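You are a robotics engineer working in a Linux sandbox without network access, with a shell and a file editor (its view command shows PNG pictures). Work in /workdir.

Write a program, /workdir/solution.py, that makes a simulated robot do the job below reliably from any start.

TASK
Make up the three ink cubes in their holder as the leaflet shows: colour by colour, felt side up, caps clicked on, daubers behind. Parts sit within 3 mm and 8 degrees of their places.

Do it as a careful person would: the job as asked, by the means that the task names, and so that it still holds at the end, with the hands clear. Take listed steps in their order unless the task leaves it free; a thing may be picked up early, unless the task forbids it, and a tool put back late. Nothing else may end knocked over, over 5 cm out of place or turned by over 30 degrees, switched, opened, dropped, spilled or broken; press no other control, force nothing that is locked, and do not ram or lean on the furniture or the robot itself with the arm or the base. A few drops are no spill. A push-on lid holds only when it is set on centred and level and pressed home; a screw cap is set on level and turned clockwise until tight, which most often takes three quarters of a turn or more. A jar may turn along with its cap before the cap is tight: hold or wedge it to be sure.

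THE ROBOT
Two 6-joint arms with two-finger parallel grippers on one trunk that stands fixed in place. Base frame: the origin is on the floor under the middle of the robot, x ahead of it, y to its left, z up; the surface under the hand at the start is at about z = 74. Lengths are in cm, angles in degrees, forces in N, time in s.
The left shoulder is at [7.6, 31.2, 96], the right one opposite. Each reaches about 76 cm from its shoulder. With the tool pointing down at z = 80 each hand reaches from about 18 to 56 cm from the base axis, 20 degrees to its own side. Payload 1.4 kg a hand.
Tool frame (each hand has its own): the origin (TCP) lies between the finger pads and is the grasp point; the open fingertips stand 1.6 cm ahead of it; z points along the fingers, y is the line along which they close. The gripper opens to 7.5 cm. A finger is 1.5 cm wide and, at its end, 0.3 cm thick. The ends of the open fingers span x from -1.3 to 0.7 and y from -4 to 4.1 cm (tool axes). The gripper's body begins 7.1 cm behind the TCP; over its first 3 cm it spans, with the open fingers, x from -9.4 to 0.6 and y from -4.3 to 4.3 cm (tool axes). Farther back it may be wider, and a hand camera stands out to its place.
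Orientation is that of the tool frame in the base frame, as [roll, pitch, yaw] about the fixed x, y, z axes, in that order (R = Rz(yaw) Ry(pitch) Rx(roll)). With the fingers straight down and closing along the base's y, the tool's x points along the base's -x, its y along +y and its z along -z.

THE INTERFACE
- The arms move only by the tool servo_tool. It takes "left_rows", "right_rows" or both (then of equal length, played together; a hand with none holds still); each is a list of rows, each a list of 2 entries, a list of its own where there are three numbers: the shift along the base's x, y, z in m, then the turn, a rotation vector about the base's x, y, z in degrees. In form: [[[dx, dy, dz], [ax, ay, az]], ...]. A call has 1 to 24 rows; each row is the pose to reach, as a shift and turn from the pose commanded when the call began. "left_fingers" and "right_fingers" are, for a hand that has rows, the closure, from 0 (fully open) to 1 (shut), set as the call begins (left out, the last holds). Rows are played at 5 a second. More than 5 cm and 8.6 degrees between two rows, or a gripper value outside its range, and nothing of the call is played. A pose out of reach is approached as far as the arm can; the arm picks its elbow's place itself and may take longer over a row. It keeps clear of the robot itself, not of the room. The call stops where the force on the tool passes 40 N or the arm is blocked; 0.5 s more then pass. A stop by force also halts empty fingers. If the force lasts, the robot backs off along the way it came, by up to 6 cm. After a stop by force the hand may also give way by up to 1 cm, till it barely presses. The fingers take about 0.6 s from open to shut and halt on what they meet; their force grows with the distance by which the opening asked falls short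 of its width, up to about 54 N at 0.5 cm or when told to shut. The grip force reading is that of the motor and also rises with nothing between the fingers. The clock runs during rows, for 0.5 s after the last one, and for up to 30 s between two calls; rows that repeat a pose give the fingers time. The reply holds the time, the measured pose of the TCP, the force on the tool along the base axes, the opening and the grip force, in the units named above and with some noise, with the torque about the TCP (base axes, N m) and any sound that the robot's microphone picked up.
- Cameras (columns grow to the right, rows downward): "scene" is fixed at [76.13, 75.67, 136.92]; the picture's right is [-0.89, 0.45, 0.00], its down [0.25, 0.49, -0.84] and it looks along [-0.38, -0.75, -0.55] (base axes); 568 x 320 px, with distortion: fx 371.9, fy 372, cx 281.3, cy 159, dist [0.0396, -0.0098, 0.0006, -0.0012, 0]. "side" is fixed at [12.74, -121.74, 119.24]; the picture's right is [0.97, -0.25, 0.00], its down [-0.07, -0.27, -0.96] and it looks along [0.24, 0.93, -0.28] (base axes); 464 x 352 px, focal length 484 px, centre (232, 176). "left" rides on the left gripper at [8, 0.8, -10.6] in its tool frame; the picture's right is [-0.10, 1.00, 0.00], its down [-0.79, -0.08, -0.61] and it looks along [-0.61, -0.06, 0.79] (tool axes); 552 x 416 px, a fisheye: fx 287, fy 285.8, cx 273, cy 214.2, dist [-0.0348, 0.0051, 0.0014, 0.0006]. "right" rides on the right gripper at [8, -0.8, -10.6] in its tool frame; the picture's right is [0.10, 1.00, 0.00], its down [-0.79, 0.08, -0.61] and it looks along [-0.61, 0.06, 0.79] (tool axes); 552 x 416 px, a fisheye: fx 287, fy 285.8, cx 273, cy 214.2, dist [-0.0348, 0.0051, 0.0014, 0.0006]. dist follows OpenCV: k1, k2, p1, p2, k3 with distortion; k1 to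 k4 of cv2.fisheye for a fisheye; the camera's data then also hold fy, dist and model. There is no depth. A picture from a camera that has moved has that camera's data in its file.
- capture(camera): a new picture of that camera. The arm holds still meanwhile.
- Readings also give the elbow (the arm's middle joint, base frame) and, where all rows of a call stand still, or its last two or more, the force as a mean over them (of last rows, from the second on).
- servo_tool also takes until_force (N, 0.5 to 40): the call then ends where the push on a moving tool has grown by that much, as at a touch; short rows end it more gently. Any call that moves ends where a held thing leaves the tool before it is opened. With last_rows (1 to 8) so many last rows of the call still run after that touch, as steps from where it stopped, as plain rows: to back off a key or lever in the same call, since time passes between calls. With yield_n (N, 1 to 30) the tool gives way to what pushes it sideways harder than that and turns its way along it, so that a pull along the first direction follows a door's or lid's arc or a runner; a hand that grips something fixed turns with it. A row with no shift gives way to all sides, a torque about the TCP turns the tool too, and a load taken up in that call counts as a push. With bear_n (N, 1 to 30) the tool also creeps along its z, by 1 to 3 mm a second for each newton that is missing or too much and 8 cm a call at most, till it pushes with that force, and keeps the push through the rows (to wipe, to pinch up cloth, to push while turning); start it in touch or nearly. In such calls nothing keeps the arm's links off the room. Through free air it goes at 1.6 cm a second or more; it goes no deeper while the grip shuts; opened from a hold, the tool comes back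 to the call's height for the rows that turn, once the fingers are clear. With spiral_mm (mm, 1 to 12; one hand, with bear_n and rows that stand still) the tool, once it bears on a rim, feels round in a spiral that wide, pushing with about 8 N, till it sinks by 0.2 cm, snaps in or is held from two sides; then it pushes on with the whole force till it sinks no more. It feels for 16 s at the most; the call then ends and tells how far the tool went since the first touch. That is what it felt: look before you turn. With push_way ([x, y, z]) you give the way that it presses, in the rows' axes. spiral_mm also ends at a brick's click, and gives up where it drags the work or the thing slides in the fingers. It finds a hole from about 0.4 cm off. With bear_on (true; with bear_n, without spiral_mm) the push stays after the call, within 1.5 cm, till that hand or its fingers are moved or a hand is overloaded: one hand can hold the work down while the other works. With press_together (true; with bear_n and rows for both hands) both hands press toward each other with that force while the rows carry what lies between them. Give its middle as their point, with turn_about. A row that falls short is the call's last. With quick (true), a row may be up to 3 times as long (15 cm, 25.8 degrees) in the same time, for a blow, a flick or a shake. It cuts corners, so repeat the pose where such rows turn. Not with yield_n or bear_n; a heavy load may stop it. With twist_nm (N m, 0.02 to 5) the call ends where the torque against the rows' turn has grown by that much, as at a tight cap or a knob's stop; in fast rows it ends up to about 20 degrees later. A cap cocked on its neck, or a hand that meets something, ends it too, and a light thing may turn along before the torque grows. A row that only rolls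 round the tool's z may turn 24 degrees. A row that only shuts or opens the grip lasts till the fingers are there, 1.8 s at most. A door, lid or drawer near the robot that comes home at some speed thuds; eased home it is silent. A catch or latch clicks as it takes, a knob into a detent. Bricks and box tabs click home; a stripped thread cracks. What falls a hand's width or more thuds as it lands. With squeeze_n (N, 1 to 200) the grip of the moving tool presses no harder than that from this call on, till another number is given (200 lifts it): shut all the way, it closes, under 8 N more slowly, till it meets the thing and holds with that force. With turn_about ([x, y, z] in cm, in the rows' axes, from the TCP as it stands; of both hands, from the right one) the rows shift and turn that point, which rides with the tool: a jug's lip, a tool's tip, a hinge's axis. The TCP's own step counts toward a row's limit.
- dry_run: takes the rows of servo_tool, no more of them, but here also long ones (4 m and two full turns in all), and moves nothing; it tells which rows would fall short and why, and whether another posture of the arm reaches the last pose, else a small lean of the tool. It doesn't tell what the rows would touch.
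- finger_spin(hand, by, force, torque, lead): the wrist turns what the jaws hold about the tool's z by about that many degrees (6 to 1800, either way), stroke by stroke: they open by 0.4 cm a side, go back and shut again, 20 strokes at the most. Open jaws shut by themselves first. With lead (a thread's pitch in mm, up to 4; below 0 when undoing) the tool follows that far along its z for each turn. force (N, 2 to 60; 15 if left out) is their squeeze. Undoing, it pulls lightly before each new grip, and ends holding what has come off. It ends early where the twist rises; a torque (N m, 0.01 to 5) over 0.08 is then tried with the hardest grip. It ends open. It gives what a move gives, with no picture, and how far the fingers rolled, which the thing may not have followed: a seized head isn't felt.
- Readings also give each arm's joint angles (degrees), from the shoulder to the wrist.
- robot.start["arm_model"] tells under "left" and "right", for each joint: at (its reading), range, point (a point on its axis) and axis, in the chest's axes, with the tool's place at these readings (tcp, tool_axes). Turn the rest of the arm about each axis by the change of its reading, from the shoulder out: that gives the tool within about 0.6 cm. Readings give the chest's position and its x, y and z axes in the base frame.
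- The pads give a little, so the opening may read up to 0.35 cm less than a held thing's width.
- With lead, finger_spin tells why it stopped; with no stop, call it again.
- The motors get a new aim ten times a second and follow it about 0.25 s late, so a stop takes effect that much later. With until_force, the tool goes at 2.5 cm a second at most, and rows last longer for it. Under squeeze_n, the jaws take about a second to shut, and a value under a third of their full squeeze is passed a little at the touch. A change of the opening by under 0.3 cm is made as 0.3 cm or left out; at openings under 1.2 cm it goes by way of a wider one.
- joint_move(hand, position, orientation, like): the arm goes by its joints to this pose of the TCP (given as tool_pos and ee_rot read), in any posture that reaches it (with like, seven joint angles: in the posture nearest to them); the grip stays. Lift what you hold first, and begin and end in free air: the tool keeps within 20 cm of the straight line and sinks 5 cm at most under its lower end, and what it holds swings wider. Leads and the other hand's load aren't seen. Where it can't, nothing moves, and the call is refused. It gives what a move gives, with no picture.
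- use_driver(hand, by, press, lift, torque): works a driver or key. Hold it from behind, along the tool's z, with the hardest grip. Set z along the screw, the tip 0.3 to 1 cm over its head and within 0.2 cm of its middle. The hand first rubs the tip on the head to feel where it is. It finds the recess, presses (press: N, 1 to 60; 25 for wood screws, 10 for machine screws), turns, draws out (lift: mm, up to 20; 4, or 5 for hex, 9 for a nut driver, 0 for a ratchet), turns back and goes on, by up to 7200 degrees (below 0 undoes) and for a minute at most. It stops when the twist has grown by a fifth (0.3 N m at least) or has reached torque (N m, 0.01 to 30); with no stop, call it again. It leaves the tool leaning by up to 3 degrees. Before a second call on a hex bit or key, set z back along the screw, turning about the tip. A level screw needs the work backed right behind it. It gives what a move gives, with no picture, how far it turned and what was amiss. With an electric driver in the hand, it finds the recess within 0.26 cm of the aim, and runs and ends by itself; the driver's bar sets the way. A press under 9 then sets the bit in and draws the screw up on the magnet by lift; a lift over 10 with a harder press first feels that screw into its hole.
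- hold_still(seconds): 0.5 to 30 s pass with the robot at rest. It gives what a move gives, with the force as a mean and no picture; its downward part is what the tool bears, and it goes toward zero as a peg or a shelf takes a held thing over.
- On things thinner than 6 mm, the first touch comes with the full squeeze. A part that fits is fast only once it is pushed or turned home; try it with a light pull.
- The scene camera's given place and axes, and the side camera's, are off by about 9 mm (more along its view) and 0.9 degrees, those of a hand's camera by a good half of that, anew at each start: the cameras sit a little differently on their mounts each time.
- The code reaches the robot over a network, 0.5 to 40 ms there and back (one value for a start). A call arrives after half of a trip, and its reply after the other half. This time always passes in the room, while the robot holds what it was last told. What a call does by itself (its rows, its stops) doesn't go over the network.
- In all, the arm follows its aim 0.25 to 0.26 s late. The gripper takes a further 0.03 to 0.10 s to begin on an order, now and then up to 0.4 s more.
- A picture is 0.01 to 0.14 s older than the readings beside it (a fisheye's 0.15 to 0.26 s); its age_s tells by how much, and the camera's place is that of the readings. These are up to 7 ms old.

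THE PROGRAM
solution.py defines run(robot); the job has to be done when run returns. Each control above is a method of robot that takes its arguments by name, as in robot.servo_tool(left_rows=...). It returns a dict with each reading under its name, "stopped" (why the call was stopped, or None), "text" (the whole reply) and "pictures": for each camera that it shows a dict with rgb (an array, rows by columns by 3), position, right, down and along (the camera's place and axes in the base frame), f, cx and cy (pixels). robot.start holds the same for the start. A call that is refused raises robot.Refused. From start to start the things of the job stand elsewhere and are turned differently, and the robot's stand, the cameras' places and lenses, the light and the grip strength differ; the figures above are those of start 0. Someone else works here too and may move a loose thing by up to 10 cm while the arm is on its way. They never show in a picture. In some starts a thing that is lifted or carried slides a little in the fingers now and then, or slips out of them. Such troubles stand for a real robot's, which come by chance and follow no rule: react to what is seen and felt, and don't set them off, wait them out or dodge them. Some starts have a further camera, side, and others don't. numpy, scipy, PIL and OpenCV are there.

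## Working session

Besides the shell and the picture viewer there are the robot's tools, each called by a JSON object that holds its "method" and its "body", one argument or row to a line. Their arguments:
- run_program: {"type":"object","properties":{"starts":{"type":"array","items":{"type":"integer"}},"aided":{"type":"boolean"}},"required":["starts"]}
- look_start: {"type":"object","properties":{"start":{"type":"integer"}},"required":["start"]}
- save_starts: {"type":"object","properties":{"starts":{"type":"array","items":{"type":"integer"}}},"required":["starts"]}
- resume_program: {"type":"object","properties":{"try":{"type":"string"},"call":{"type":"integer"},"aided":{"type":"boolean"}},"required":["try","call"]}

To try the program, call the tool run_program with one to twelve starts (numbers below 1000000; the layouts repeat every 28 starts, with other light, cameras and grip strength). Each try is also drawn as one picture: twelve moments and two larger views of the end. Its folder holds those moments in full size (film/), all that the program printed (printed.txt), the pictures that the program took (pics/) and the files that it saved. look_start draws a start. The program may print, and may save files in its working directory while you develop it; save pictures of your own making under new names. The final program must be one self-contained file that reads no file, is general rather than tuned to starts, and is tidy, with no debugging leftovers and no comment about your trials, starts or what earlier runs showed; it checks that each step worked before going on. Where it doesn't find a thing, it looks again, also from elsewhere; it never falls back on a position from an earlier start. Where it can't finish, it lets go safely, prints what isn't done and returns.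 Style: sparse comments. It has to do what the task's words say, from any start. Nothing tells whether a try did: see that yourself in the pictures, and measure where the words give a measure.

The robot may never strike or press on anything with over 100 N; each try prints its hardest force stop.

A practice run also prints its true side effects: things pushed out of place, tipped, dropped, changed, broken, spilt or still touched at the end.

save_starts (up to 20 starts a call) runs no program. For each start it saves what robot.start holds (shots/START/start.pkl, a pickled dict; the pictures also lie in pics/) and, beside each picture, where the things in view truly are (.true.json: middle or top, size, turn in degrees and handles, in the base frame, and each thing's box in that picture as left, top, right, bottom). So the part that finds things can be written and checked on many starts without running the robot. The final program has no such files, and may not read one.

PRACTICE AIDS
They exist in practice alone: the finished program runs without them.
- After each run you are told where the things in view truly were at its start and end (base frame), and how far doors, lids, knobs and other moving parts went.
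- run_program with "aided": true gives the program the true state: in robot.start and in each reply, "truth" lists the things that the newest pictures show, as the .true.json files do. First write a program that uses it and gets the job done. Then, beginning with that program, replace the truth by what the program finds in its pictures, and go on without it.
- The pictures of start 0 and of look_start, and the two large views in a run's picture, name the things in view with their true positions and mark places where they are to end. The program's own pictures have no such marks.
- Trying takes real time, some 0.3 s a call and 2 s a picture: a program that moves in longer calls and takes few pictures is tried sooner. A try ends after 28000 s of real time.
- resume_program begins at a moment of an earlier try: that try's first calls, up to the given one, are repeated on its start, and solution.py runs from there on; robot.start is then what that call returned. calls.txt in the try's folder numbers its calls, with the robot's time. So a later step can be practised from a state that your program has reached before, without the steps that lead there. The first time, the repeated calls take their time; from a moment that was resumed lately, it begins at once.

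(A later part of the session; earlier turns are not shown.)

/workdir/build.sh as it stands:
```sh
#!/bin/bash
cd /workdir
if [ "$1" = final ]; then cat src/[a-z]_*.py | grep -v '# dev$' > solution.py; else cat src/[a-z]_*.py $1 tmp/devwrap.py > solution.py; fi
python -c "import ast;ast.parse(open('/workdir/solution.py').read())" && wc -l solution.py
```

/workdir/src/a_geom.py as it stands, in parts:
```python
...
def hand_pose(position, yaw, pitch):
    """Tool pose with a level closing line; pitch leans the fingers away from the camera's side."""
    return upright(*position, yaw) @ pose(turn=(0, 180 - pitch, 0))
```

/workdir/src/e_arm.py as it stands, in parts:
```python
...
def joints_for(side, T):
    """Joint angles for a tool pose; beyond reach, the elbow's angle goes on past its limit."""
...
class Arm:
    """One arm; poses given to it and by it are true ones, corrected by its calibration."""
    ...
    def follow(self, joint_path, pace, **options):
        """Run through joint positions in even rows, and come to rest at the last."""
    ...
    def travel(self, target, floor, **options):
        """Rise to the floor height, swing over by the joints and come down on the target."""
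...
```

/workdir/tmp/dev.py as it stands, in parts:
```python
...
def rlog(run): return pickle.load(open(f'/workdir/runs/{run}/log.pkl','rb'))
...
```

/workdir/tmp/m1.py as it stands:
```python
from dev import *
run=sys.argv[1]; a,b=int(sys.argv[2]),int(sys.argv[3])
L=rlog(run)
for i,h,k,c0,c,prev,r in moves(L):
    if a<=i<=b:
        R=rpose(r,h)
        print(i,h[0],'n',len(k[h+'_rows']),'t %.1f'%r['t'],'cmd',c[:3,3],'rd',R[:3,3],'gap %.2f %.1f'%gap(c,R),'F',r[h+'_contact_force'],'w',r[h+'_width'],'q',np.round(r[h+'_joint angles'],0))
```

View /workdir/tmp/a.png

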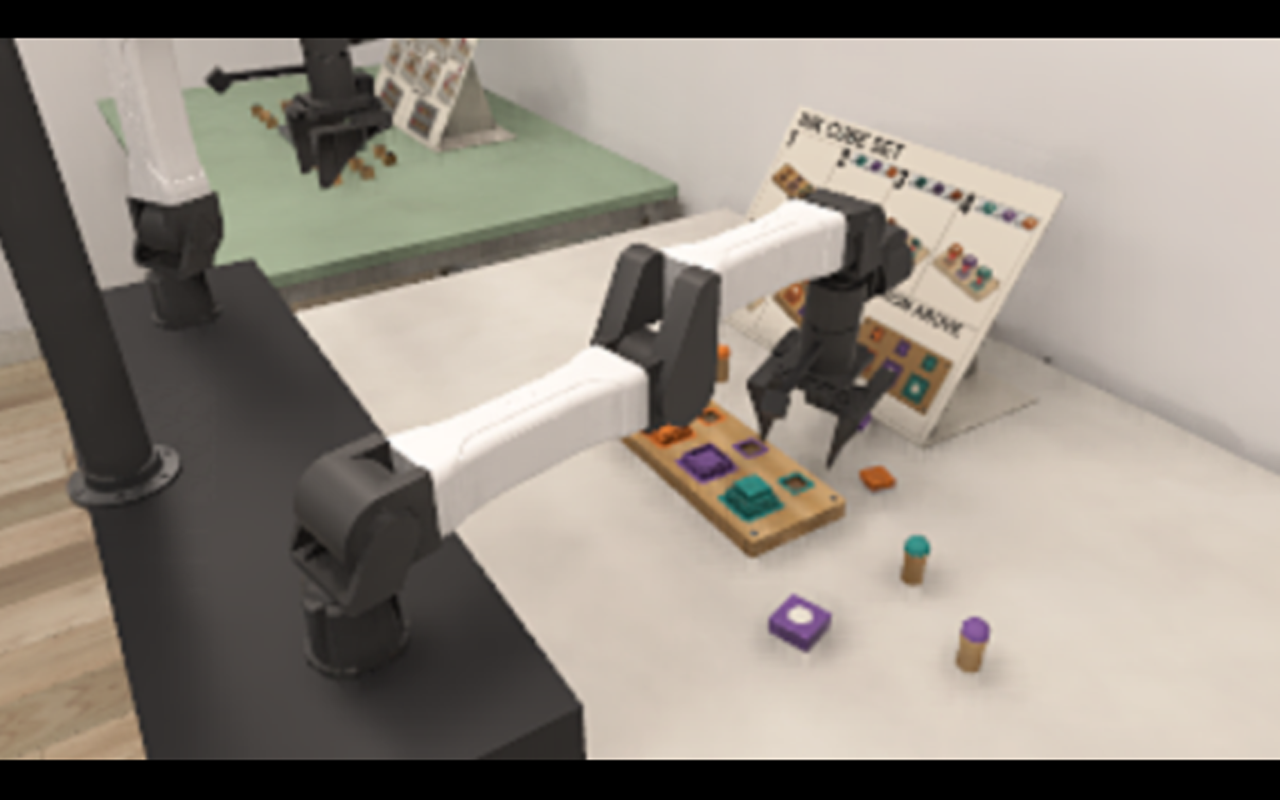

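```bash
cd /workdir/tmp && python m1.py 013_start1 123 129 | cut -c1-170; python m1.py 017_start5 178 214 | cut -c1-170; python - <<'E'
from dev import *
L=rlog('017_start5')
for n,k,r in L:
    for t in r.get('truth',[]) or []:
        if 'leaf' in t['name']: print(t); raise SystemExit
print([k for k in L[0][2]], [t['name'] for t in L[0][2]['truth']])
E
```

```text
123 r n 11 t 175.4 cmd [ 55.06 -17.56  87.76] rd [ 55.28 -17.42  88.59] gap 0.87 1.7 F [-3.4, -1.5, -0.4] w 7.5 q [14. 49.  0. 56. 56. 90. -3.]
125 r n 24 t 183.6 cmd [ 76.54 -27.5   79.69] rd [ 76.5  -27.53  79.26] gap 0.44 0.5 F [3.1, -1.1, 0.2] w 0.0 q [-3. 81.  0. 34. 15. 84. 84.]
126 r n 2 t 184.6 cmd [ 76.55 -27.5   78.42] rd [ 77.78 -27.66  80.79] gap 2.67 4.3 F [2.3, 0.5, 1.5] w 0.0 q [-3. 82.  0. 33. 11. 84. 85.]
128 r n 4 t 185.9 cmd [ 76.53 -27.5   81.4 ] rd [ 76.43 -27.51  80.73] gap 0.68 0.5 F [-0.5, -0.1, -0.7] w 0.0 q [-3. 79.  0. 35. 16. 84. 85.]
129 r n 23 t 191.1 cmd [ 60.39 -28.19  89.75] rd [ 60.49 -28.2   89.47] gap 0.30 0.4 F [0.8, 0.3, 0.7] w 7.5 q [ 2. 52.  0. 51. 52. 89. -3.]
178 r n 6 t 307.7 cmd [ 57.98 -17.3   83.04] rd [ 58.6  -17.24  83.92] gap 1.08 2.2 F [-0.9, -0.3, -0.6] w 7.5 q [ 13.  70.   0.  27.  67.  84. -10.]
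179 r n 10 t 309.8 cmd [ 55.37 -17.89  81.17] rd [ 54.68 -18.26  78.73] gap 2.56 1.9 F [2.5, 1.2, -1.0] w 7.5 q [ 13.  72.   0.  34.  69.  86. -10.]
180 r n 4 t 311.2 cmd [ 54.68 -18.26  77.73] rd [ 54.36 -18.35  76.62] gap 1.16 1.3 F [4.8, 0.9, 0.0] w 7.5 q [ 13.  75.   0.  34.  68.  86. -10.]
181 r n 10 t 313.8 cmd [ 53.91 -18.46  83.96] rd [ 56.16 -17.99  83.66] gap 2.32 5.2 F [-5.3, -0.6, -1.6] w 7.5 q [ 13.  70.   0.  28.  73.  86. -10.]
182 r n 11 t 316.1 cmd [ 66.8  -15.45  84.7 ] rd [ 62.58 -16.39  78.93] gap 7.22 11.1 F [1.7, 1.4, -0.8] w 7.5 q [ 13.  74.   0.  32.  51.  85. -11.]
183 r n 5 t 317.6 cmd [ 62.46 -16.42  82.91] rd [ 59.81 -17.03  79.75] gap 4.17 6.6 F [-26.5, -5.5, -3.5] w 7.5 q [ 13.  73.   0.  31.  60.  85. -11.]
184 r n 19 t 318.3 cmd [ 57.64 -17.51  77.81] rd [ 59.76 -17.01  79.8 ] gap 2.95 7.1 F [3.7, 0.2, -0.2] w 7.5 q [ 13.  72.   0.  32.  59.  85. -11.]
185 r n 4 t 319.6 cmd [ 59.76 -17.01  78.8 ] rd [ 59.22 -17.14  77.43] gap 1.48 1.6 F [4.7, 0.6, -0.6] w 7.5 q [ 13.  74.   0.  33.  57.  85. -11.]
186 r n 9 t 322.0 cmd [ 58.9  -17.22  84.54] rd [ 58.73 -17.27  84.75] gap 0.28 0.2 F [-2.8, -1.1, -0.1] w 7.5 q [ 13.  68.   0.  29.  66.  85. -11.]
187 r n 10 t 324.0 cmd [ 66.91 -15.43  84.83] rd [ 61.58 -16.5   78.1 ] gap 8.66 14.0 F [4.2, 1.4, -1.0] w 7.5 q [ 13.  75.   0.  31.  53.  85. -10.]
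188 r n 5 t 325.6 cmd [ 61.46 -16.53  82.09] rd [ 60.47 -16.85  81.61] gap 1.15 1.7 F [-9.1, -1.5, -1.3] w 7.5 q [ 13.  72.   0.  29.  60.  85. -10.]
189 r n 19 t 327.6 cmd [ 56.61 -17.64  77.31] rd [ 57.37 -17.49  77.94] gap 1.00 3.7 F [3.4, 0.3, 0.8] w 7.5 q [ 13.  74.   0.  32.  63.  84. -10.]
190 r n 4 t 329.0 cmd [ 57.37 -17.49  76.94] rd [ 57.65 -17.4   76.79] gap 0.33 0.6 F [4.7, 0.2, 0.6] w 7.5 q [ 13.  75.   0.  33.  61.  84. -10.]
191 r n 10 t 331.6 cmd [ 56.87 -17.61  83.77] rd [ 56.57 -17.62  83.65] gap 0.33 0.8 F [-3.6, -1.0, -0.9] w 7.5 q [ 13.  69.   0.  28.  72.  84. -10.]
192 r n 10 t 333.7 cmd [ 66.5  -15.54  84.22] rd [ 62.41 -16.66  78.55] gap 7.09 10.8 F [1.5, 0.2, 0.5] w 7.5 q [ 13.  74.   0.  32.  51.  85. -11.]
193 r n 5 t 335.2 cmd [ 62.3  -16.69  82.54] rd [ 59.54 -17.31  78.95] gap 4.57 6.9 F [-25.6, -5.3, -3.3] w 7.5 q [ 13.  74.   0.  30.  60.  85. -11.]
194 r n 18 t 335.9 cmd [ 57.83 -17.69  77.93] rd [ 59.69 -17.26  78.82] gap 2.11 6.1 F [2.9, 0.5, -0.7] w 7.5 q [ 13.  74.   0.  31.  59.  85. -11.]
195 r n 4 t 337.2 cmd [ 59.69 -17.26  77.82] rd [ 59.33 -17.37  76.93] gap 0.97 1.0 F [4.7, 1.0, -0.2] w 7.5 q [ 13.  74.   0.  33.  57.  85. -11.]
196 r n 10 t 339.8 cmd [ 58.87 -17.47  84.3 ] rd [ 58.97 -17.46  85.51] gap 1.21 1.1 F [-3.0, -0.5, -0.7] w 7.5 q [ 13.  68.   0.  28.  67.  85. -11.]
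197 r n 10 t 341.4 cmd [ 66.82 -15.44  84.59] rd [ 58.26 -17.64  78.34] gap 10.83 21.9 F [2.7, 0.8, -0.9] w 7.5 q [ 12.  75.   0.  30.  63.  85. -11.]
198 r n 6 t 343.2 cmd [ 57.81 -17.75  82.33] rd [ 57.61 -17.62  82.16] gap 0.29 0.2 F [-9.5, -2.6, -1.6] w 7.5 q [ 13.  71.   0.  29.  68.  85. -10.]
199 r n 9 t 345.2 cmd [ 55.36 -18.29  80.74] rd [ 55.41 -18.22  79.06] gap 1.68 1.5 F [1.3, 0.6, -1.0] w 7.5 q [ 13.  72.   0.  34.  68.  85. -10.]
200 r n 4 t 346.6 cmd [ 55.41 -18.22  78.06] rd [ 55.57 -18.14  78.66] gap 0.63 0.6 F [4.8, 1.4, -0.8] w 7.5 q [ 13.  72.   0.  34.  67.  85. -10.]
201 r n 10 t 349.1 cmd [ 55.3  -18.22  82.64] rd [ 55.79 -18.08  81.39] gap 1.35 1.5 F [-20.1, -4.6, -2.4] w 7.5 q [ 13.  71.   0.  31.  71.  85. -11.]
202 r n 11 t 350.4 cmd [ 66.56 -15.54  83.85] rd [ 54.26 -18.46  78.13] gap 13.88 30.4 F [5.1, 1.6, -1.2] w 7.5 q [ 13.  74.   0.  32.  70.  85. -10.]
203 r n 5 t 352.0 cmd [ 54.16 -18.48  82.12] rd [ 56.   -18.14  82.82] gap 2.00 5.5 F [-6.7, -1.1, -2.2] w 7.5 q [ 13.  70.   0.  28.  73.  85. -10.]
204 r n 11 t 353.9 cmd [ 51.61 -19.06  79.27] rd [ 54.63 -18.29  78.29] gap 3.27 8.8 F [-1.5, -0.1, 0.0] w 7.5 q [ 13.  74.   0.  31.  71.  86. -10.]
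205 r n 4 t 355.2 cmd [ 54.63 -18.29  77.29] rd [ 55.01 -18.3   77.75] gap 0.60 0.9 F [3.7, 1.5, -0.6] w 7.5 q [ 13.  74.   0.  32.  69.  86. -10.]
206 r n 9 t 357.6 cmd [ 54.31 -18.42  83.23] rd [ 55.64 -18.13  83.9 ] gap 1.52 3.8 F [-2.8, -0.6, -0.7] w 7.5 q [ 13.  69.   0.  28.  74.  86. -11.]
207 r n 12 t 360.6 cmd [ 66.45 -15.49  83.92] rd [ 61.98 -16.37  77.27] gap 8.06 11.7 F [-5.0, -1.8, -0.7] w 7.5 q [ 13.  75.   0.  33.  50.  85. -11.]
208 r n 5 t 362.1 cmd [ 61.89 -16.39  81.27] rd [ 60.49 -16.87  80.15] gap 1.85 3.1 F [-20.2, -4.1, -4.0] w 7.5 q [ 13.  72.   0.  31.  58.  85. -11.]
209 r n 9 t 364.1 cmd [ 59.5  -16.94  79.31] rd [ 58.18 -17.31  78.33] gap 1.68 2.4 F [1.3, -0.7, 0.1] w 7.5 q [ 12.  73.   0.  33.  61.  84. -10.]
210 r n 4 t 365.5 cmd [ 58.18 -17.31  77.33] rd [ 58.42 -17.35  76.7 ] gap 0.68 0.5 F [5.0, 0.6, -0.3] w 7.5 q [ 13.  75.   0.  32.  59.  84. -10.]
211 r n 10 t 368.0 cmd [ 57.64 -17.5   84.07] rd [ 57.9  -17.52  84.42] gap 0.43 1.3 F [-2.8, -0.9, -0.2] w 7.5 q [ 13.  68.   0.  28.  69.  85. -11.]
212 r n 10 t 369.8 cmd [ 66.52 -15.48  84.46] rd [ 60.58 -17.14  78.19] gap 8.80 15.7 F [2.7, 0.0, -0.2] w 7.5 q [ 13.  74.   0.  32.  56.  85. -10.]
213 r n 5 t 371.4 cmd [ 60.46 -17.17  82.18] rd [ 58.45 -17.6   80.09] gap 2.93 4.6 F [-23.7, -5.0, -3.0] w 7.5 q [ 13.  72.   0.  31.  63.  85. -10.]
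214 r n 18 t 372.5 cmd [ 55.78 -18.22  77.8 ] rd [ 56.82 -17.99  78.39] gap 1.21 4.5 F [3.6, 1.1, -0.2] w 7.5 q [ 12.  73.   0.  33.  64.  85. -10.]
{'name': 'ink cube leaflet', 'centre': [79.9, -2.5, 87.3], 'size': [42.0, 19.3, 26.5], 'yaw': -91.0, 'tilt': 0, 'foot_top_z': [74.0, 100.5]}
```

```bash
cd /workdir && cat > tmp/exp_block.py <<'E'

def run(robot):
    arm=Arm(robot,'right')
    arm.travel(hand_pose((56,-18,84),24,26),88)
    for x in list(np.arange(57,67.1,1.0)):
        T=hand_pose((x,-18+(x-56)*0.23,84),24,26)
        ok=arm.follow([joints_for(-1,T)],0.4)
        r=arm.reply
        print(x,ok,'q',joints_for(-1,T)[1:4],'rd',np.array(r['right_joint angles'])[[1,3,4]],(arm.reading-T)[:3,3],r['right_contact_force'],r['right_moment'],r['stopped'])
        if x in (62,65) or not ok: robot.capture(camera='scene'); robot.capture(camera='right')
        if not ok: break
E
./build.sh tmp/exp_block.py
```

```text
1466 solution.py
```

{"method": "run_program", "body": {
  "starts": [5],
  "aided": true
}}

```text
start 5: the program ran to its end; ended at 23 s after 15 calls; force stops 1, the hardest at 40 N; side effects: none; picture: runs/018_start5/film.png
truly, at the start (base frame, cm): orange cube base middle [40.2, -13.5, 75.0], turned 119.0 degrees; orange felt insert middle [61.2, -25.5, 74.7], turned 76.0 degrees; orange ink dauber middle [60.6, 1.2, 76.4], turned -95.0 degrees; purple cube base middle [53.6, 6.5, 75.0], turned -47.0 degrees; purple felt insert middle [61.4, -18.4, 74.7], turned -155.0 degrees; purple ink dauber middle [49.9, -47.6, 76.4], turned -60.0 degrees; teal cube base middle [32.5, -12.5, 75.0], turned 42.0 degrees; teal felt insert middle [38.8, -27.2, 74.7], turned 114.0 degrees; teal ink dauber middle [53.7, -37.7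, 76.4], turned -89.0 degrees; orange cube cap middle [37.0, 1.1, 74.8], turned -119.0 degrees; purple cube cap middle [40.9, -37.0, 74.8], turned -72.0 degrees; teal cube cap middle [55.1, 13.8, 74.8], turned 109.0 degrees
truly, at the end (base frame, cm): orange cube base middle [40.2, -13.5, 75.0], turned 119.0 degrees; orange felt insert middle [61.2, -25.5, 74.7], turned 76.0 degrees; orange ink dauber middle [60.6, 1.2, 76.4], turned -95.0 degrees; purple cube base middle [53.6, 6.5, 75.0], turned -47.0 degrees; purple felt insert middle [61.4, -18.4, 74.7], turned -155.0 degrees; purple ink dauber middle [49.9, -47.6, 76.4], turned -60.0 degrees; teal cube base middle [32.5, -12.5, 75.0], turned 42.0 degrees; teal felt insert middle [38.8, -27.2, 74.7], turned 114.0 degrees; teal ink dauber middle [53.7, -37.7, 76.4], turned -89.0 degrees; orange cube cap middle [37.0, 1.1, 74.8], turned -119.0 degrees; purple cube cap middle [40.9, -37.0, 74.8], turned -72.0 degrees; teal cube cap middle [55.1, 13.8, 74.8], turned 109.0 degrees; ink cube leaflet middle [79.9, -2.5, 87.3], turned -91.0 degrees
57.0 True q [47.72 70.29 36.42] rd [47.30 70.20 36.80] [-0.01  0.00  0.35] [-0.4, 0.3, -0.1] [-0.01, -0.04, -0.01] None
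58.0 True q [50.40 65.44 38.59] rd [50.00 65.70 38.50] [-0.02  0.00  0.24] [0.4, -0.2, -0.7] [0.02, 0.02, 0.0] None
59.0 True q [53.30 60.11 41.02] rd [52.90 60.50 40.70] [0.05 0.00 0.19] [-0.7, -0.9, -0.5] [0.0, -0.03, -0.03] None
60.0 True q [56.51 54.13 43.80] rd [56.20 54.10 43.80] [ 0.09 -0.02  0.27] [-1.1, -0.2, -0.3] [0.01, -0.03, 0.02] None
61.0 True q [60.20 47.12 47.11] rd [59.70 47.50 46.90] [ 0.07 -0.01  0.31] [-0.2, 0.3, 0.0] [-0.01, 0.01, -0.02] None
62.0 True q [64.81 38.24 51.39] rd [64.60 38.40 51.30] [ 0.00 -0.08  0.08] [-4.1, -0.7, -1.4] [0.02, -0.03, -0.02] None
63.0 True q [72.44 23.15 58.84] rd [71.10 23.10 58.30] [0.53 0.05 1.42] [-2.9, -0.9, -0.6] [0.01, -0.05, -0.01] None
64.0 False q [87.29 -6.73 73.88] rd [75.20 32.10 60.30] [-5.83 -1.39 -7.09] [4.9, 0.2, -1.5] [0.04, 0.02, 0.02] stopped in row 7 (right hand): the force on the tool passed its limit at 40 N (the readings are from after the stop); the commanded pose is now the measured one
calls 16 pics 4 cpu 0
```

```bash
cd /workdir/tmp && python m1.py 017_start1 168 190 | cut -c1-170; awk '{n=($1=="."?$2:$1)} n>=163 && n<=190' ../runs/017_start1/trace.txt | grep -v 'gap\|push' | cut -c1-150; awk '{n=($1=="."?$2:$1)} n>=84 && n<=181' ../runs/017_start7/trace.txt | grep  'by\|sight\|pick' | cut -c1-150; python show.py 017_start7 89 110 129 132 143 171 full
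```

```text
169 l n 5 t 306.3 cmd [78.28 29.76 81.88] rd [78.14 29.89 81.3 ] gap 0.61 0.4 F [1.8, -0.5, 0.2] w 0.0 q [-4. 79.  0. 38.  8. 87. 90.]
170 l n 11 t 309.1 cmd [78.2  29.74 77.62] rd [78.27 29.91 78.06] gap 0.48 0.4 F [0.4, -1.2, 0.5] w 0.0 q [-4. 85.  0. 35.  5. 87. 90.]
171 l n 10 t 311.6 cmd [77.06 29.77 74.4 ] rd [78.24 29.88 77.06] gap 2.92 3.8 F [3.4, 0.1, 1.2] w 0.0 q [-4. 86.  0. 34.  5. 87. 90.]
172 l n 11 t 314.3 cmd [74.54 29.78 74.42] rd [75.99 29.83 76.93] gap 2.90 4.7 F [1.1, 0.4, 1.7] w 0.0 q [-4. 77.  0. 54. -7. 87. 90.]
173 l n 4 t 315.6 cmd [75.99 29.83 76.93] rd [76.04 29.95 77.01] gap 0.15 0.1 F [-0.6, 0.3, 1.4] w 0.0 q [-4. 77.  0. 54. -7. 87. 90.]
174 l n 8 t 317.7 cmd [76.03 29.95 80.78] rd [75.99 29.95 80.24] gap 0.54 0.4 F [1.2, -0.1, -0.8] w 0.0 q [-4. 72.  0. 55. -3. 87. 90.]
176 l n 13 t 321.0 cmd [76.39 29.86 80.01] rd [76.48 29.92 80.36] gap 0.36 0.6 F [-1.2, -0.7, 1.1] w 0.0 q [-4. 80.  0. 34. 19. 87. 90.]
177 l n 8 t 323.1 cmd [76.46 29.85 77.88] rd [76.52 29.93 78.2 ] gap 0.34 0.2 F [-1.2, -0.1, 1.2] w 0.0 q [-4. 83.  0. 32. 18. 87. 90.]
178 l n 9 t 325.5 cmd [75.3  29.89 74.91] rd [76.43 29.92 77.09] gap 2.46 3.2 F [-1.6, 0.5, 2.4] w 0.0 q [-4. 84.  0. 31. 18. 87. 90.]
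179 l n 11 t 328.2 cmd [72.78 29.89 74.92] rd [74.26 29.89 77.07] gap 2.61 3.9 F [2.0, -1.0, 1.1] w 0.0 q [-4. 74.  0. 53.  6. 87. 90.]
180 l n 4 t 329.5 cmd [74.26 29.89 77.07] rd [74.35 29.83 77.23] gap 0.19 0.1 F [-1.2, -0.5, -0.2] w 0.0 q [-4. 74.  0. 52.  6. 87. 90.]
181 l n 8 t 331.6 cmd [74.33 29.83 81.  ] rd [74.23 29.81 80.43] gap 0.58 0.4 F [0.8, -0.1, 0.0] w 0.0 q [-4. 70.  0. 53. 10. 87. 90.]
183 l n 12 t 334.7 cmd [76.31 29.79 80.24] rd [76.46 29.83 80.64] gap 0.43 0.8 F [1.4, 0.5, -0.1] w 0.0 q [-4. 79.  0. 35. 19. 87. 90.]
184 l n 9 t 337.0 cmd [76.37 29.79 77.79] rd [76.4  29.85 77.92] gap 0.15 0.2 F [-1.1, -0.3, -0.4] w 0.0 q [-4. 82.  0. 34. 17. 87. 90.]
185 l n 9 t 339.3 cmd [75.2  29.82 74.82] rd [76.26 29.86 77.08] gap 2.49 3.3 F [-1.4, -0.1, 1.7] w 0.0 q [-4. 83.  0. 34. 16. 87. 90.]
186 l n 11 t 342.1 cmd [72.68 29.83 74.84] rd [74.18 29.82 77.08] gap 2.70 4.2 F [0.0, -0.3, 1.1] w 0.0 q [-4. 74.  0. 54.  5. 87. 90.]
187 l n 4 t 343.4 cmd [74.18 29.82 77.08] rd [74.26 29.83 77.19] gap 0.14 0.1 F [-0.6, -0.6, -0.4] w 0.0 q [-4. 74.  0. 54.  5. 87. 90.]
188 l n 8 t 345.5 cmd [74.24 29.83 80.96] rd [74.24 29.83 80.4 ] gap 0.56 0.5 F [1.0, 0.3, -0.9] w 0.0 q [-4. 70.  0. 53.  9. 87. 90.]
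190 l n 12 t 348.6 cmd [76.18 29.78 80.21] rd [76.32 29.8  80.56] gap 0.38 0.5 F [-1.8, 0.3, 0.4] w 0.0 q [-4. 79.  0. 35. 19. 87. 90.]
  163   drag left [77.93 32.88 74.00] (np.float64(2.2933570719123657), 54, np.float64(-90.0))
. 168    sight 48 48 [-0.04 -0.05 -0.35  0.05  0.02  7.63] z 73.65
  168    by [-2.50 -0.10  0.00] (np.float64(2.256704388714714), 54, np.float64(-90.0))
. 175    sight 50 50 [ 0.58  0.01  0.17 -0.04  0.14  0.67] z 73.82
  175    by [-2.50 -0.10  0.00] (np.float64(2.333875343109417), 46, np.float64(-90.0))
  182    noted purple felt [75.64 32.61 74.00] was [73.47 32.75 73.82] 0.54
. 182    sight 45 45 [ 2.36 -0.44 -0.09  0.03 -0.00 -0.14] z 73.73
  182    by [-2.50 -0.10  0.00] (np.float64(2.2781258886152713), 46, np.float64(-90.0))
  189    noted purple felt [75.53 32.61 74.00] was [73.38 32.68 73.73] 0.54
. 189    sight 46 46 [ 2.34 -0.38  0.03  0.00  0.04 -0.03] z 73.77
  189    by [-2.50 -0.10  0.00] (np.float64(2.2689530712217754), 46, np.float64(-90.0))
.  89    sight 56 57 [ 0.07  0.31  0.49  0.16 -0.24  3.24] z 74.49
   89    by [-1.91  1.61  0.00] (np.float64(-10.192705604828332), 54, np.float64(-90.0))
.  97    sight 63 64 [ 0.67 -0.68  0.04  0.27 -0.33  0.48] z 74.53
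   97    by [-1.93  1.59  0.00] (np.float64(-9.510759678500818), 46, np.float64(-90.0))
. 110    sight 61 64 [ 1.05 -0.93 -0.11  0.17 -0.16 -0.36] z 74.41
  110    by [-1.95  1.57  0.00] (np.float64(-8.917594785758457), 46, np.float64(-90.0))
. 117    sight 64 65 [ 0.54 -0.84 -0.01  0.21 -0.21 -0.08] z 74.40
  117    by [-1.96  1.55  0.00] (np.float64(-8.395314218566337), 42, np.float64(-90.0))
. 124    sight 64 64 [ 0.62 -1.01 -0.06  0.18 -0.16  0.12] z 74.34
  124   pick left [71.17 20.67 76.72] heading 9 pitch 45 open 5.8 cost 4.1
. 129    sight 74 75 [ 0.36 -0.47  0.35  0.19 -0.44 -0.18] z 74.69
. 132    sight 71 72 [ 0.34 -0.32  0.03  0.29 -1.01  0.04] z 74.72
. 146    sight 51 51 [ 0.39  0.55 -0.36  0.18 -0.16  0.27] z 74.36
  146    by [-1.97  1.54  0.00] (np.float64(-7.911575639979939), 42, np.float64(-90.0))
. 153    sight 56 56 [-1.13 -0.22 -0.07  0.15 -0.19 -1.91] z 74.29
  153   pick left [69.29 21.76 76.74] heading 8 pitch 40 open 5.8 cost 3.6
. 158    sight 74 74 [ 0.35 -0.55  0.27  0.31 -0.29 -0.43] z 74.56
. 160    sight 78 78 [ 0.05 -0.15  0.07  0.37 -0.72  0.25] z 74.63
  170   pick left [69.71 21.11 77.01] heading 7 pitch 45 open 5.8 cost 3.7
. 175    sight 75 75 [-0.34  0.21 -0.01  0.19 -0.34 -0.01] z 74.62
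. 177    sight 85 86 [-0.06  0.06 -0.03  0.37 -0.90  0.26] z 74.59
```

View /workdir/tmp/a.png

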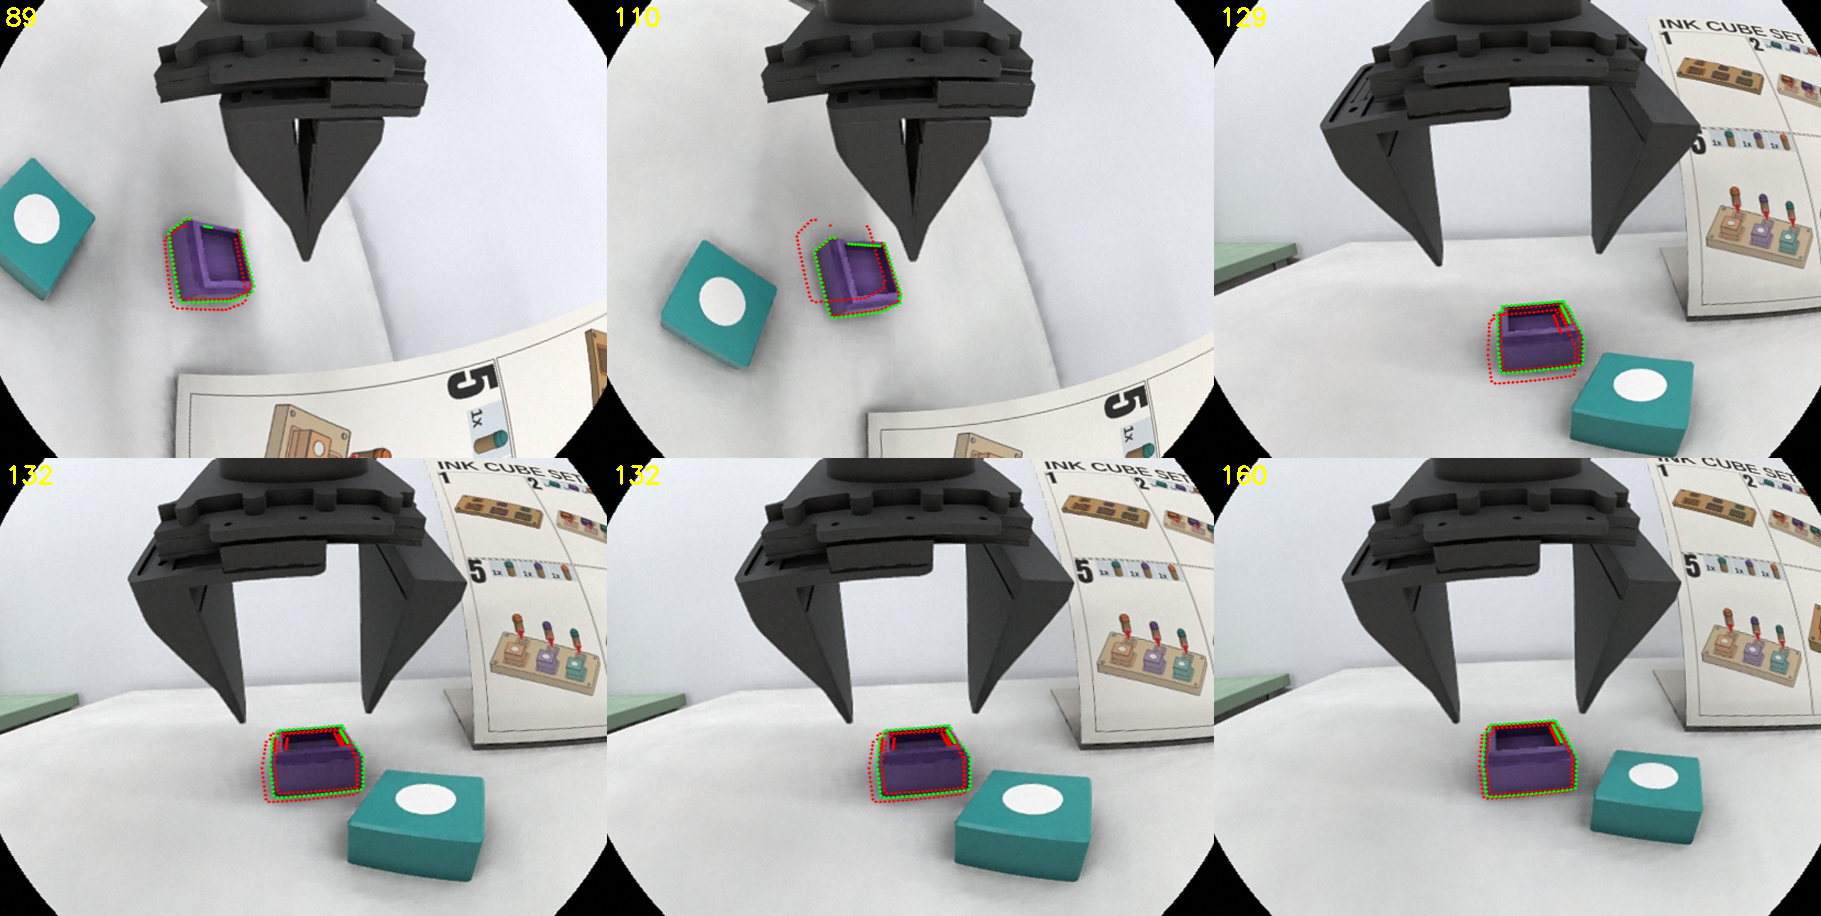

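```bash
cd /workdir && cat build.sh && wc -l src/*.py && cat src/a_geom.py src/b_shapes.py
```

```text
#!/bin/bash
cd /workdir
if [ "$1" = final ]; then cat src/[a-z]_*.py | grep -v '# dev$' > solution.py; else cat src/[a-z]_*.py $1 tmp/devwrap.py > solution.py; fi
python -c "import ast;ast.parse(open('/workdir/solution.py').read())" && wc -l solution.py
   77 src/a_geom.py
  103 src/b_shapes.py
  223 src/c_view.py
  114 src/d_find.py
  283 src/e_arm.py
  107 src/f_plan.py
  169 src/g_scene.py
  351 src/h_job.py
 1427 total
"""Make up three ink cubes in their holder: bases, felts, caps, then daubers.

Lengths are in cm, angles in degrees, poses are 4 x 4 matrices in the base frame.
"""
from collections import namedtuple

import cv2
import numpy as np
from scipy import ndimage
from scipy.optimize import least_squares
from scipy.spatial.transform import Rotation

TABLE = 74.0
COLOURS = ('teal', 'purple', 'orange')
KINDS = ('base', 'felt', 'cap', 'dauber')
SIDE = {'left': 1, 'right': -1}
UP = np.array([0.0, 0.0, 1.0])

Name = namedtuple('Name', 'colour kind')


class Trouble(Exception):
    """A step didn't work; the job goes on from the state that is then found."""


# ---------------------------------------------------------------- poses

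def pose(position=(0, 0, 0), turn=(0, 0, 0)):
    T = np.eye(4)
    T[:3, :3] = cv2.Rodrigues(np.radians(np.asarray(turn, float)))[0]
    T[:3, 3] = position
    return T


def inv(T):
    return np.linalg.inv(T)


def apply(T, points):
    return np.asarray(points, float) @ T[:3, :3].T + T[:3, 3]


def turn_of(T):
    return Rotation.from_matrix(T[:3, :3]).as_rotvec(degrees=True)


def twist(T):
    return np.r_[T[:3, 3], turn_of(T)]


def shifted(T, shift):
    return pose(shift) @ T


def upright(x, y, z, yaw):
    return pose((x, y, z), (0, 0, yaw))


def yaw_of(T):
    return np.degrees(np.arctan2(T[1, 0] - T[0, 1], T[0, 0] + T[1, 1]))


def tilt_of(T):
    return np.degrees(np.arccos(np.clip(T[2, 2], -1, 1)))


def wrap(angle, period=360):
    return (angle + period / 2) % period - period / 2


def unit(v):
    return v / (np.linalg.norm(v, axis=-1, keepdims=True) + 1e-12)


def hand_pose(position, yaw, pitch):
    """Tool pose with a level closing line; pitch leans the fingers away from the camera's side."""
    return upright(*position, yaw) @ pose(turn=(0, 180 - pitch, 0))


# ---------------------------------------------------------------- shapes

AXES = np.array([[1.0, 0, 0], [0, 1, 0], [-1, 0, 0], [0, -1, 0]])


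def square_edges(half, z, margin=0.3, step=0.22):
    """Rows of point, direction and outward normal along a level square."""
    along = np.linspace(margin - half, half - margin, int(2 * (half - margin) / step) + 1)
    return np.array([np.r_[n * half + np.cross(UP, n) * t + UP * z, np.cross(UP, n), n]
                     for n in AXES for t in along])


def circle_edges(radius, z, count=28):
    a = np.arange(count) * 2 * np.pi / count
    n = np.c_[np.cos(a), np.sin(a), 0 * a]
    return np.c_[n * radius + UP * z, np.cross(UP, n), n]


def facing(edges, outward, upward):
    return np.c_[edges[:, :6], outward * edges[:, 6:] + upward * UP]


def solid(*levels):
    """Points of a convex body, from squares (half width, corner radius, height) or circles (radius, height)."""
    rings = []
    for half, *radius, z in levels:
        if radius:
            arc = [(half - radius[0] * (1 - np.cos(a)), half - radius[0] * (1 - np.sin(a)))
                   for a in np.linspace(0, np.pi / 2, 4)]
            rings += [n * a + np.cross(UP, n) * b + UP * z for n in AXES for a, b in arc]
        else:
            rings += list(circle_edges(half, z, 40)[:, :3])
    return np.array(rings)


def block(half, low, high):
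    return np.array([[-half, -half, low], [half, half, high]])


class Shape:
    """A part with its origin in the middle of its underside; lines are edges inside its outline."""

    def __init__(self, width, height, pieces, coloured, lines):
        self.width, self.height, self.pieces, self.lines = width, height, pieces, lines
        self.coloured = np.vstack(pieces) if coloured is None else coloured
        self.box = block(width / 2, 0, height)


def make_shapes(d):
    return {
        'base': Shape(4.0, 2.1, [solid((2.0, d[0], d[1]), (2.0, d[0], d[2])),
                                 solid((d[3], 0, 1.6), (d[3], 0, d[4]), (d[5], 0, d[6]))], None,
                      facing(square_edges(d[7], d[6]), -1, -0.12)),
        'felt': Shape(2.8, 1.5, [solid((1.4, d[8], d[9]), (1.4, d[8], d[10] - d[11]), (1.4 - d[11], d[8], d[10]))], None,
                      np.zeros((0, 9))),
        'cap': Shape(4.0, 1.6, [solid((2.0, d[14], d[15]), (2.0, d[14], d[16] - d[17]), (2.0 - d[17], d[14], d[16]))], None,
                     facing(circle_edges(d[18], d[19]), 0, 1)),
        'dauber': Shape(2.2, 4.8, [solid((d[20] - d[21], 0), (d[20], d[21]), (d[20], 3.3)),
                                   solid((d[22], d[23]), (d[22], d[24]), (d[25], d[26]), (d[27], 4.7), (0.1, 4.8))],
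                        solid((d[22], d[28]), (d[22], d[24]), (d[25], d[26]), (d[27], 4.7), (0.1, 4.8)),
                        facing(circle_edges(d[22], d[28], 36), 1, -0.3)),
    }


DIMS = np.array([0.24, 0.07, 1.6, 1.71, 2.04, 1.5, 2.1, 1.44, 0.12, 0.58, 1.5, 0.1, 1.4, 0.1, 0.23, -0.03, 1.65, 0.11, 0.99, 1.64,
                 0.99, 0.1, 1.1, 3.19, 4.18, 0.85, 4.6, 0.55, 3.61])
SHAPES = make_shapes(DIMS)

HOLDER_TOP = TABLE + 2.0
COLUMN = {'orange': 7.5, 'purple': 0.0, 'teal': -7.5}
DAUBER_ROW = 5.8
POCKETS = ((0.0, 2.05), (DAUBER_ROW, 1.05))
FRAME = 0.5
PLATE = np.array([[-4.0, -12.4, -2.0], [8.3, 12.4, 0.0]])


def frame_edges():
    """Edges of the holder's painted frames, with their colours; normals point off the paint."""
    edges, colours = [], []
    for colour, y in COLUMN.items():
        for x, half in POCKETS:
            for rim in (facing(square_edges(half, 0, step=0.35), -1, 0),
                        square_edges(half + FRAME, 0, margin=0.65, step=0.35)):
                edges.append(rim + np.r_[x, y, np.zeros(7)])
                colours += [COLOURS.index(colour)] * len(rim)
    return np.vstack(edges), np.array(colours)


FRAME_EDGES, FRAME_COLOURS = frame_edges()


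def blocked(points, eye, box, grow):
    """Which of the points a box hides from the eye."""
    way = eye - points + 1e-9
    a, b = (box[0] - grow - points) / way, (box[1] + grow - points) / way
    enter, leave = np.minimum(a, b).max(1), np.maximum(a, b).min(1)
    return (leave > np.maximum(enter, 0)) & (enter < 1)


def distance_to(box, points):
    return np.linalg.norm(np.maximum(np.maximum(box[0] - points, points - box[1]), 0), axis=-1)
```

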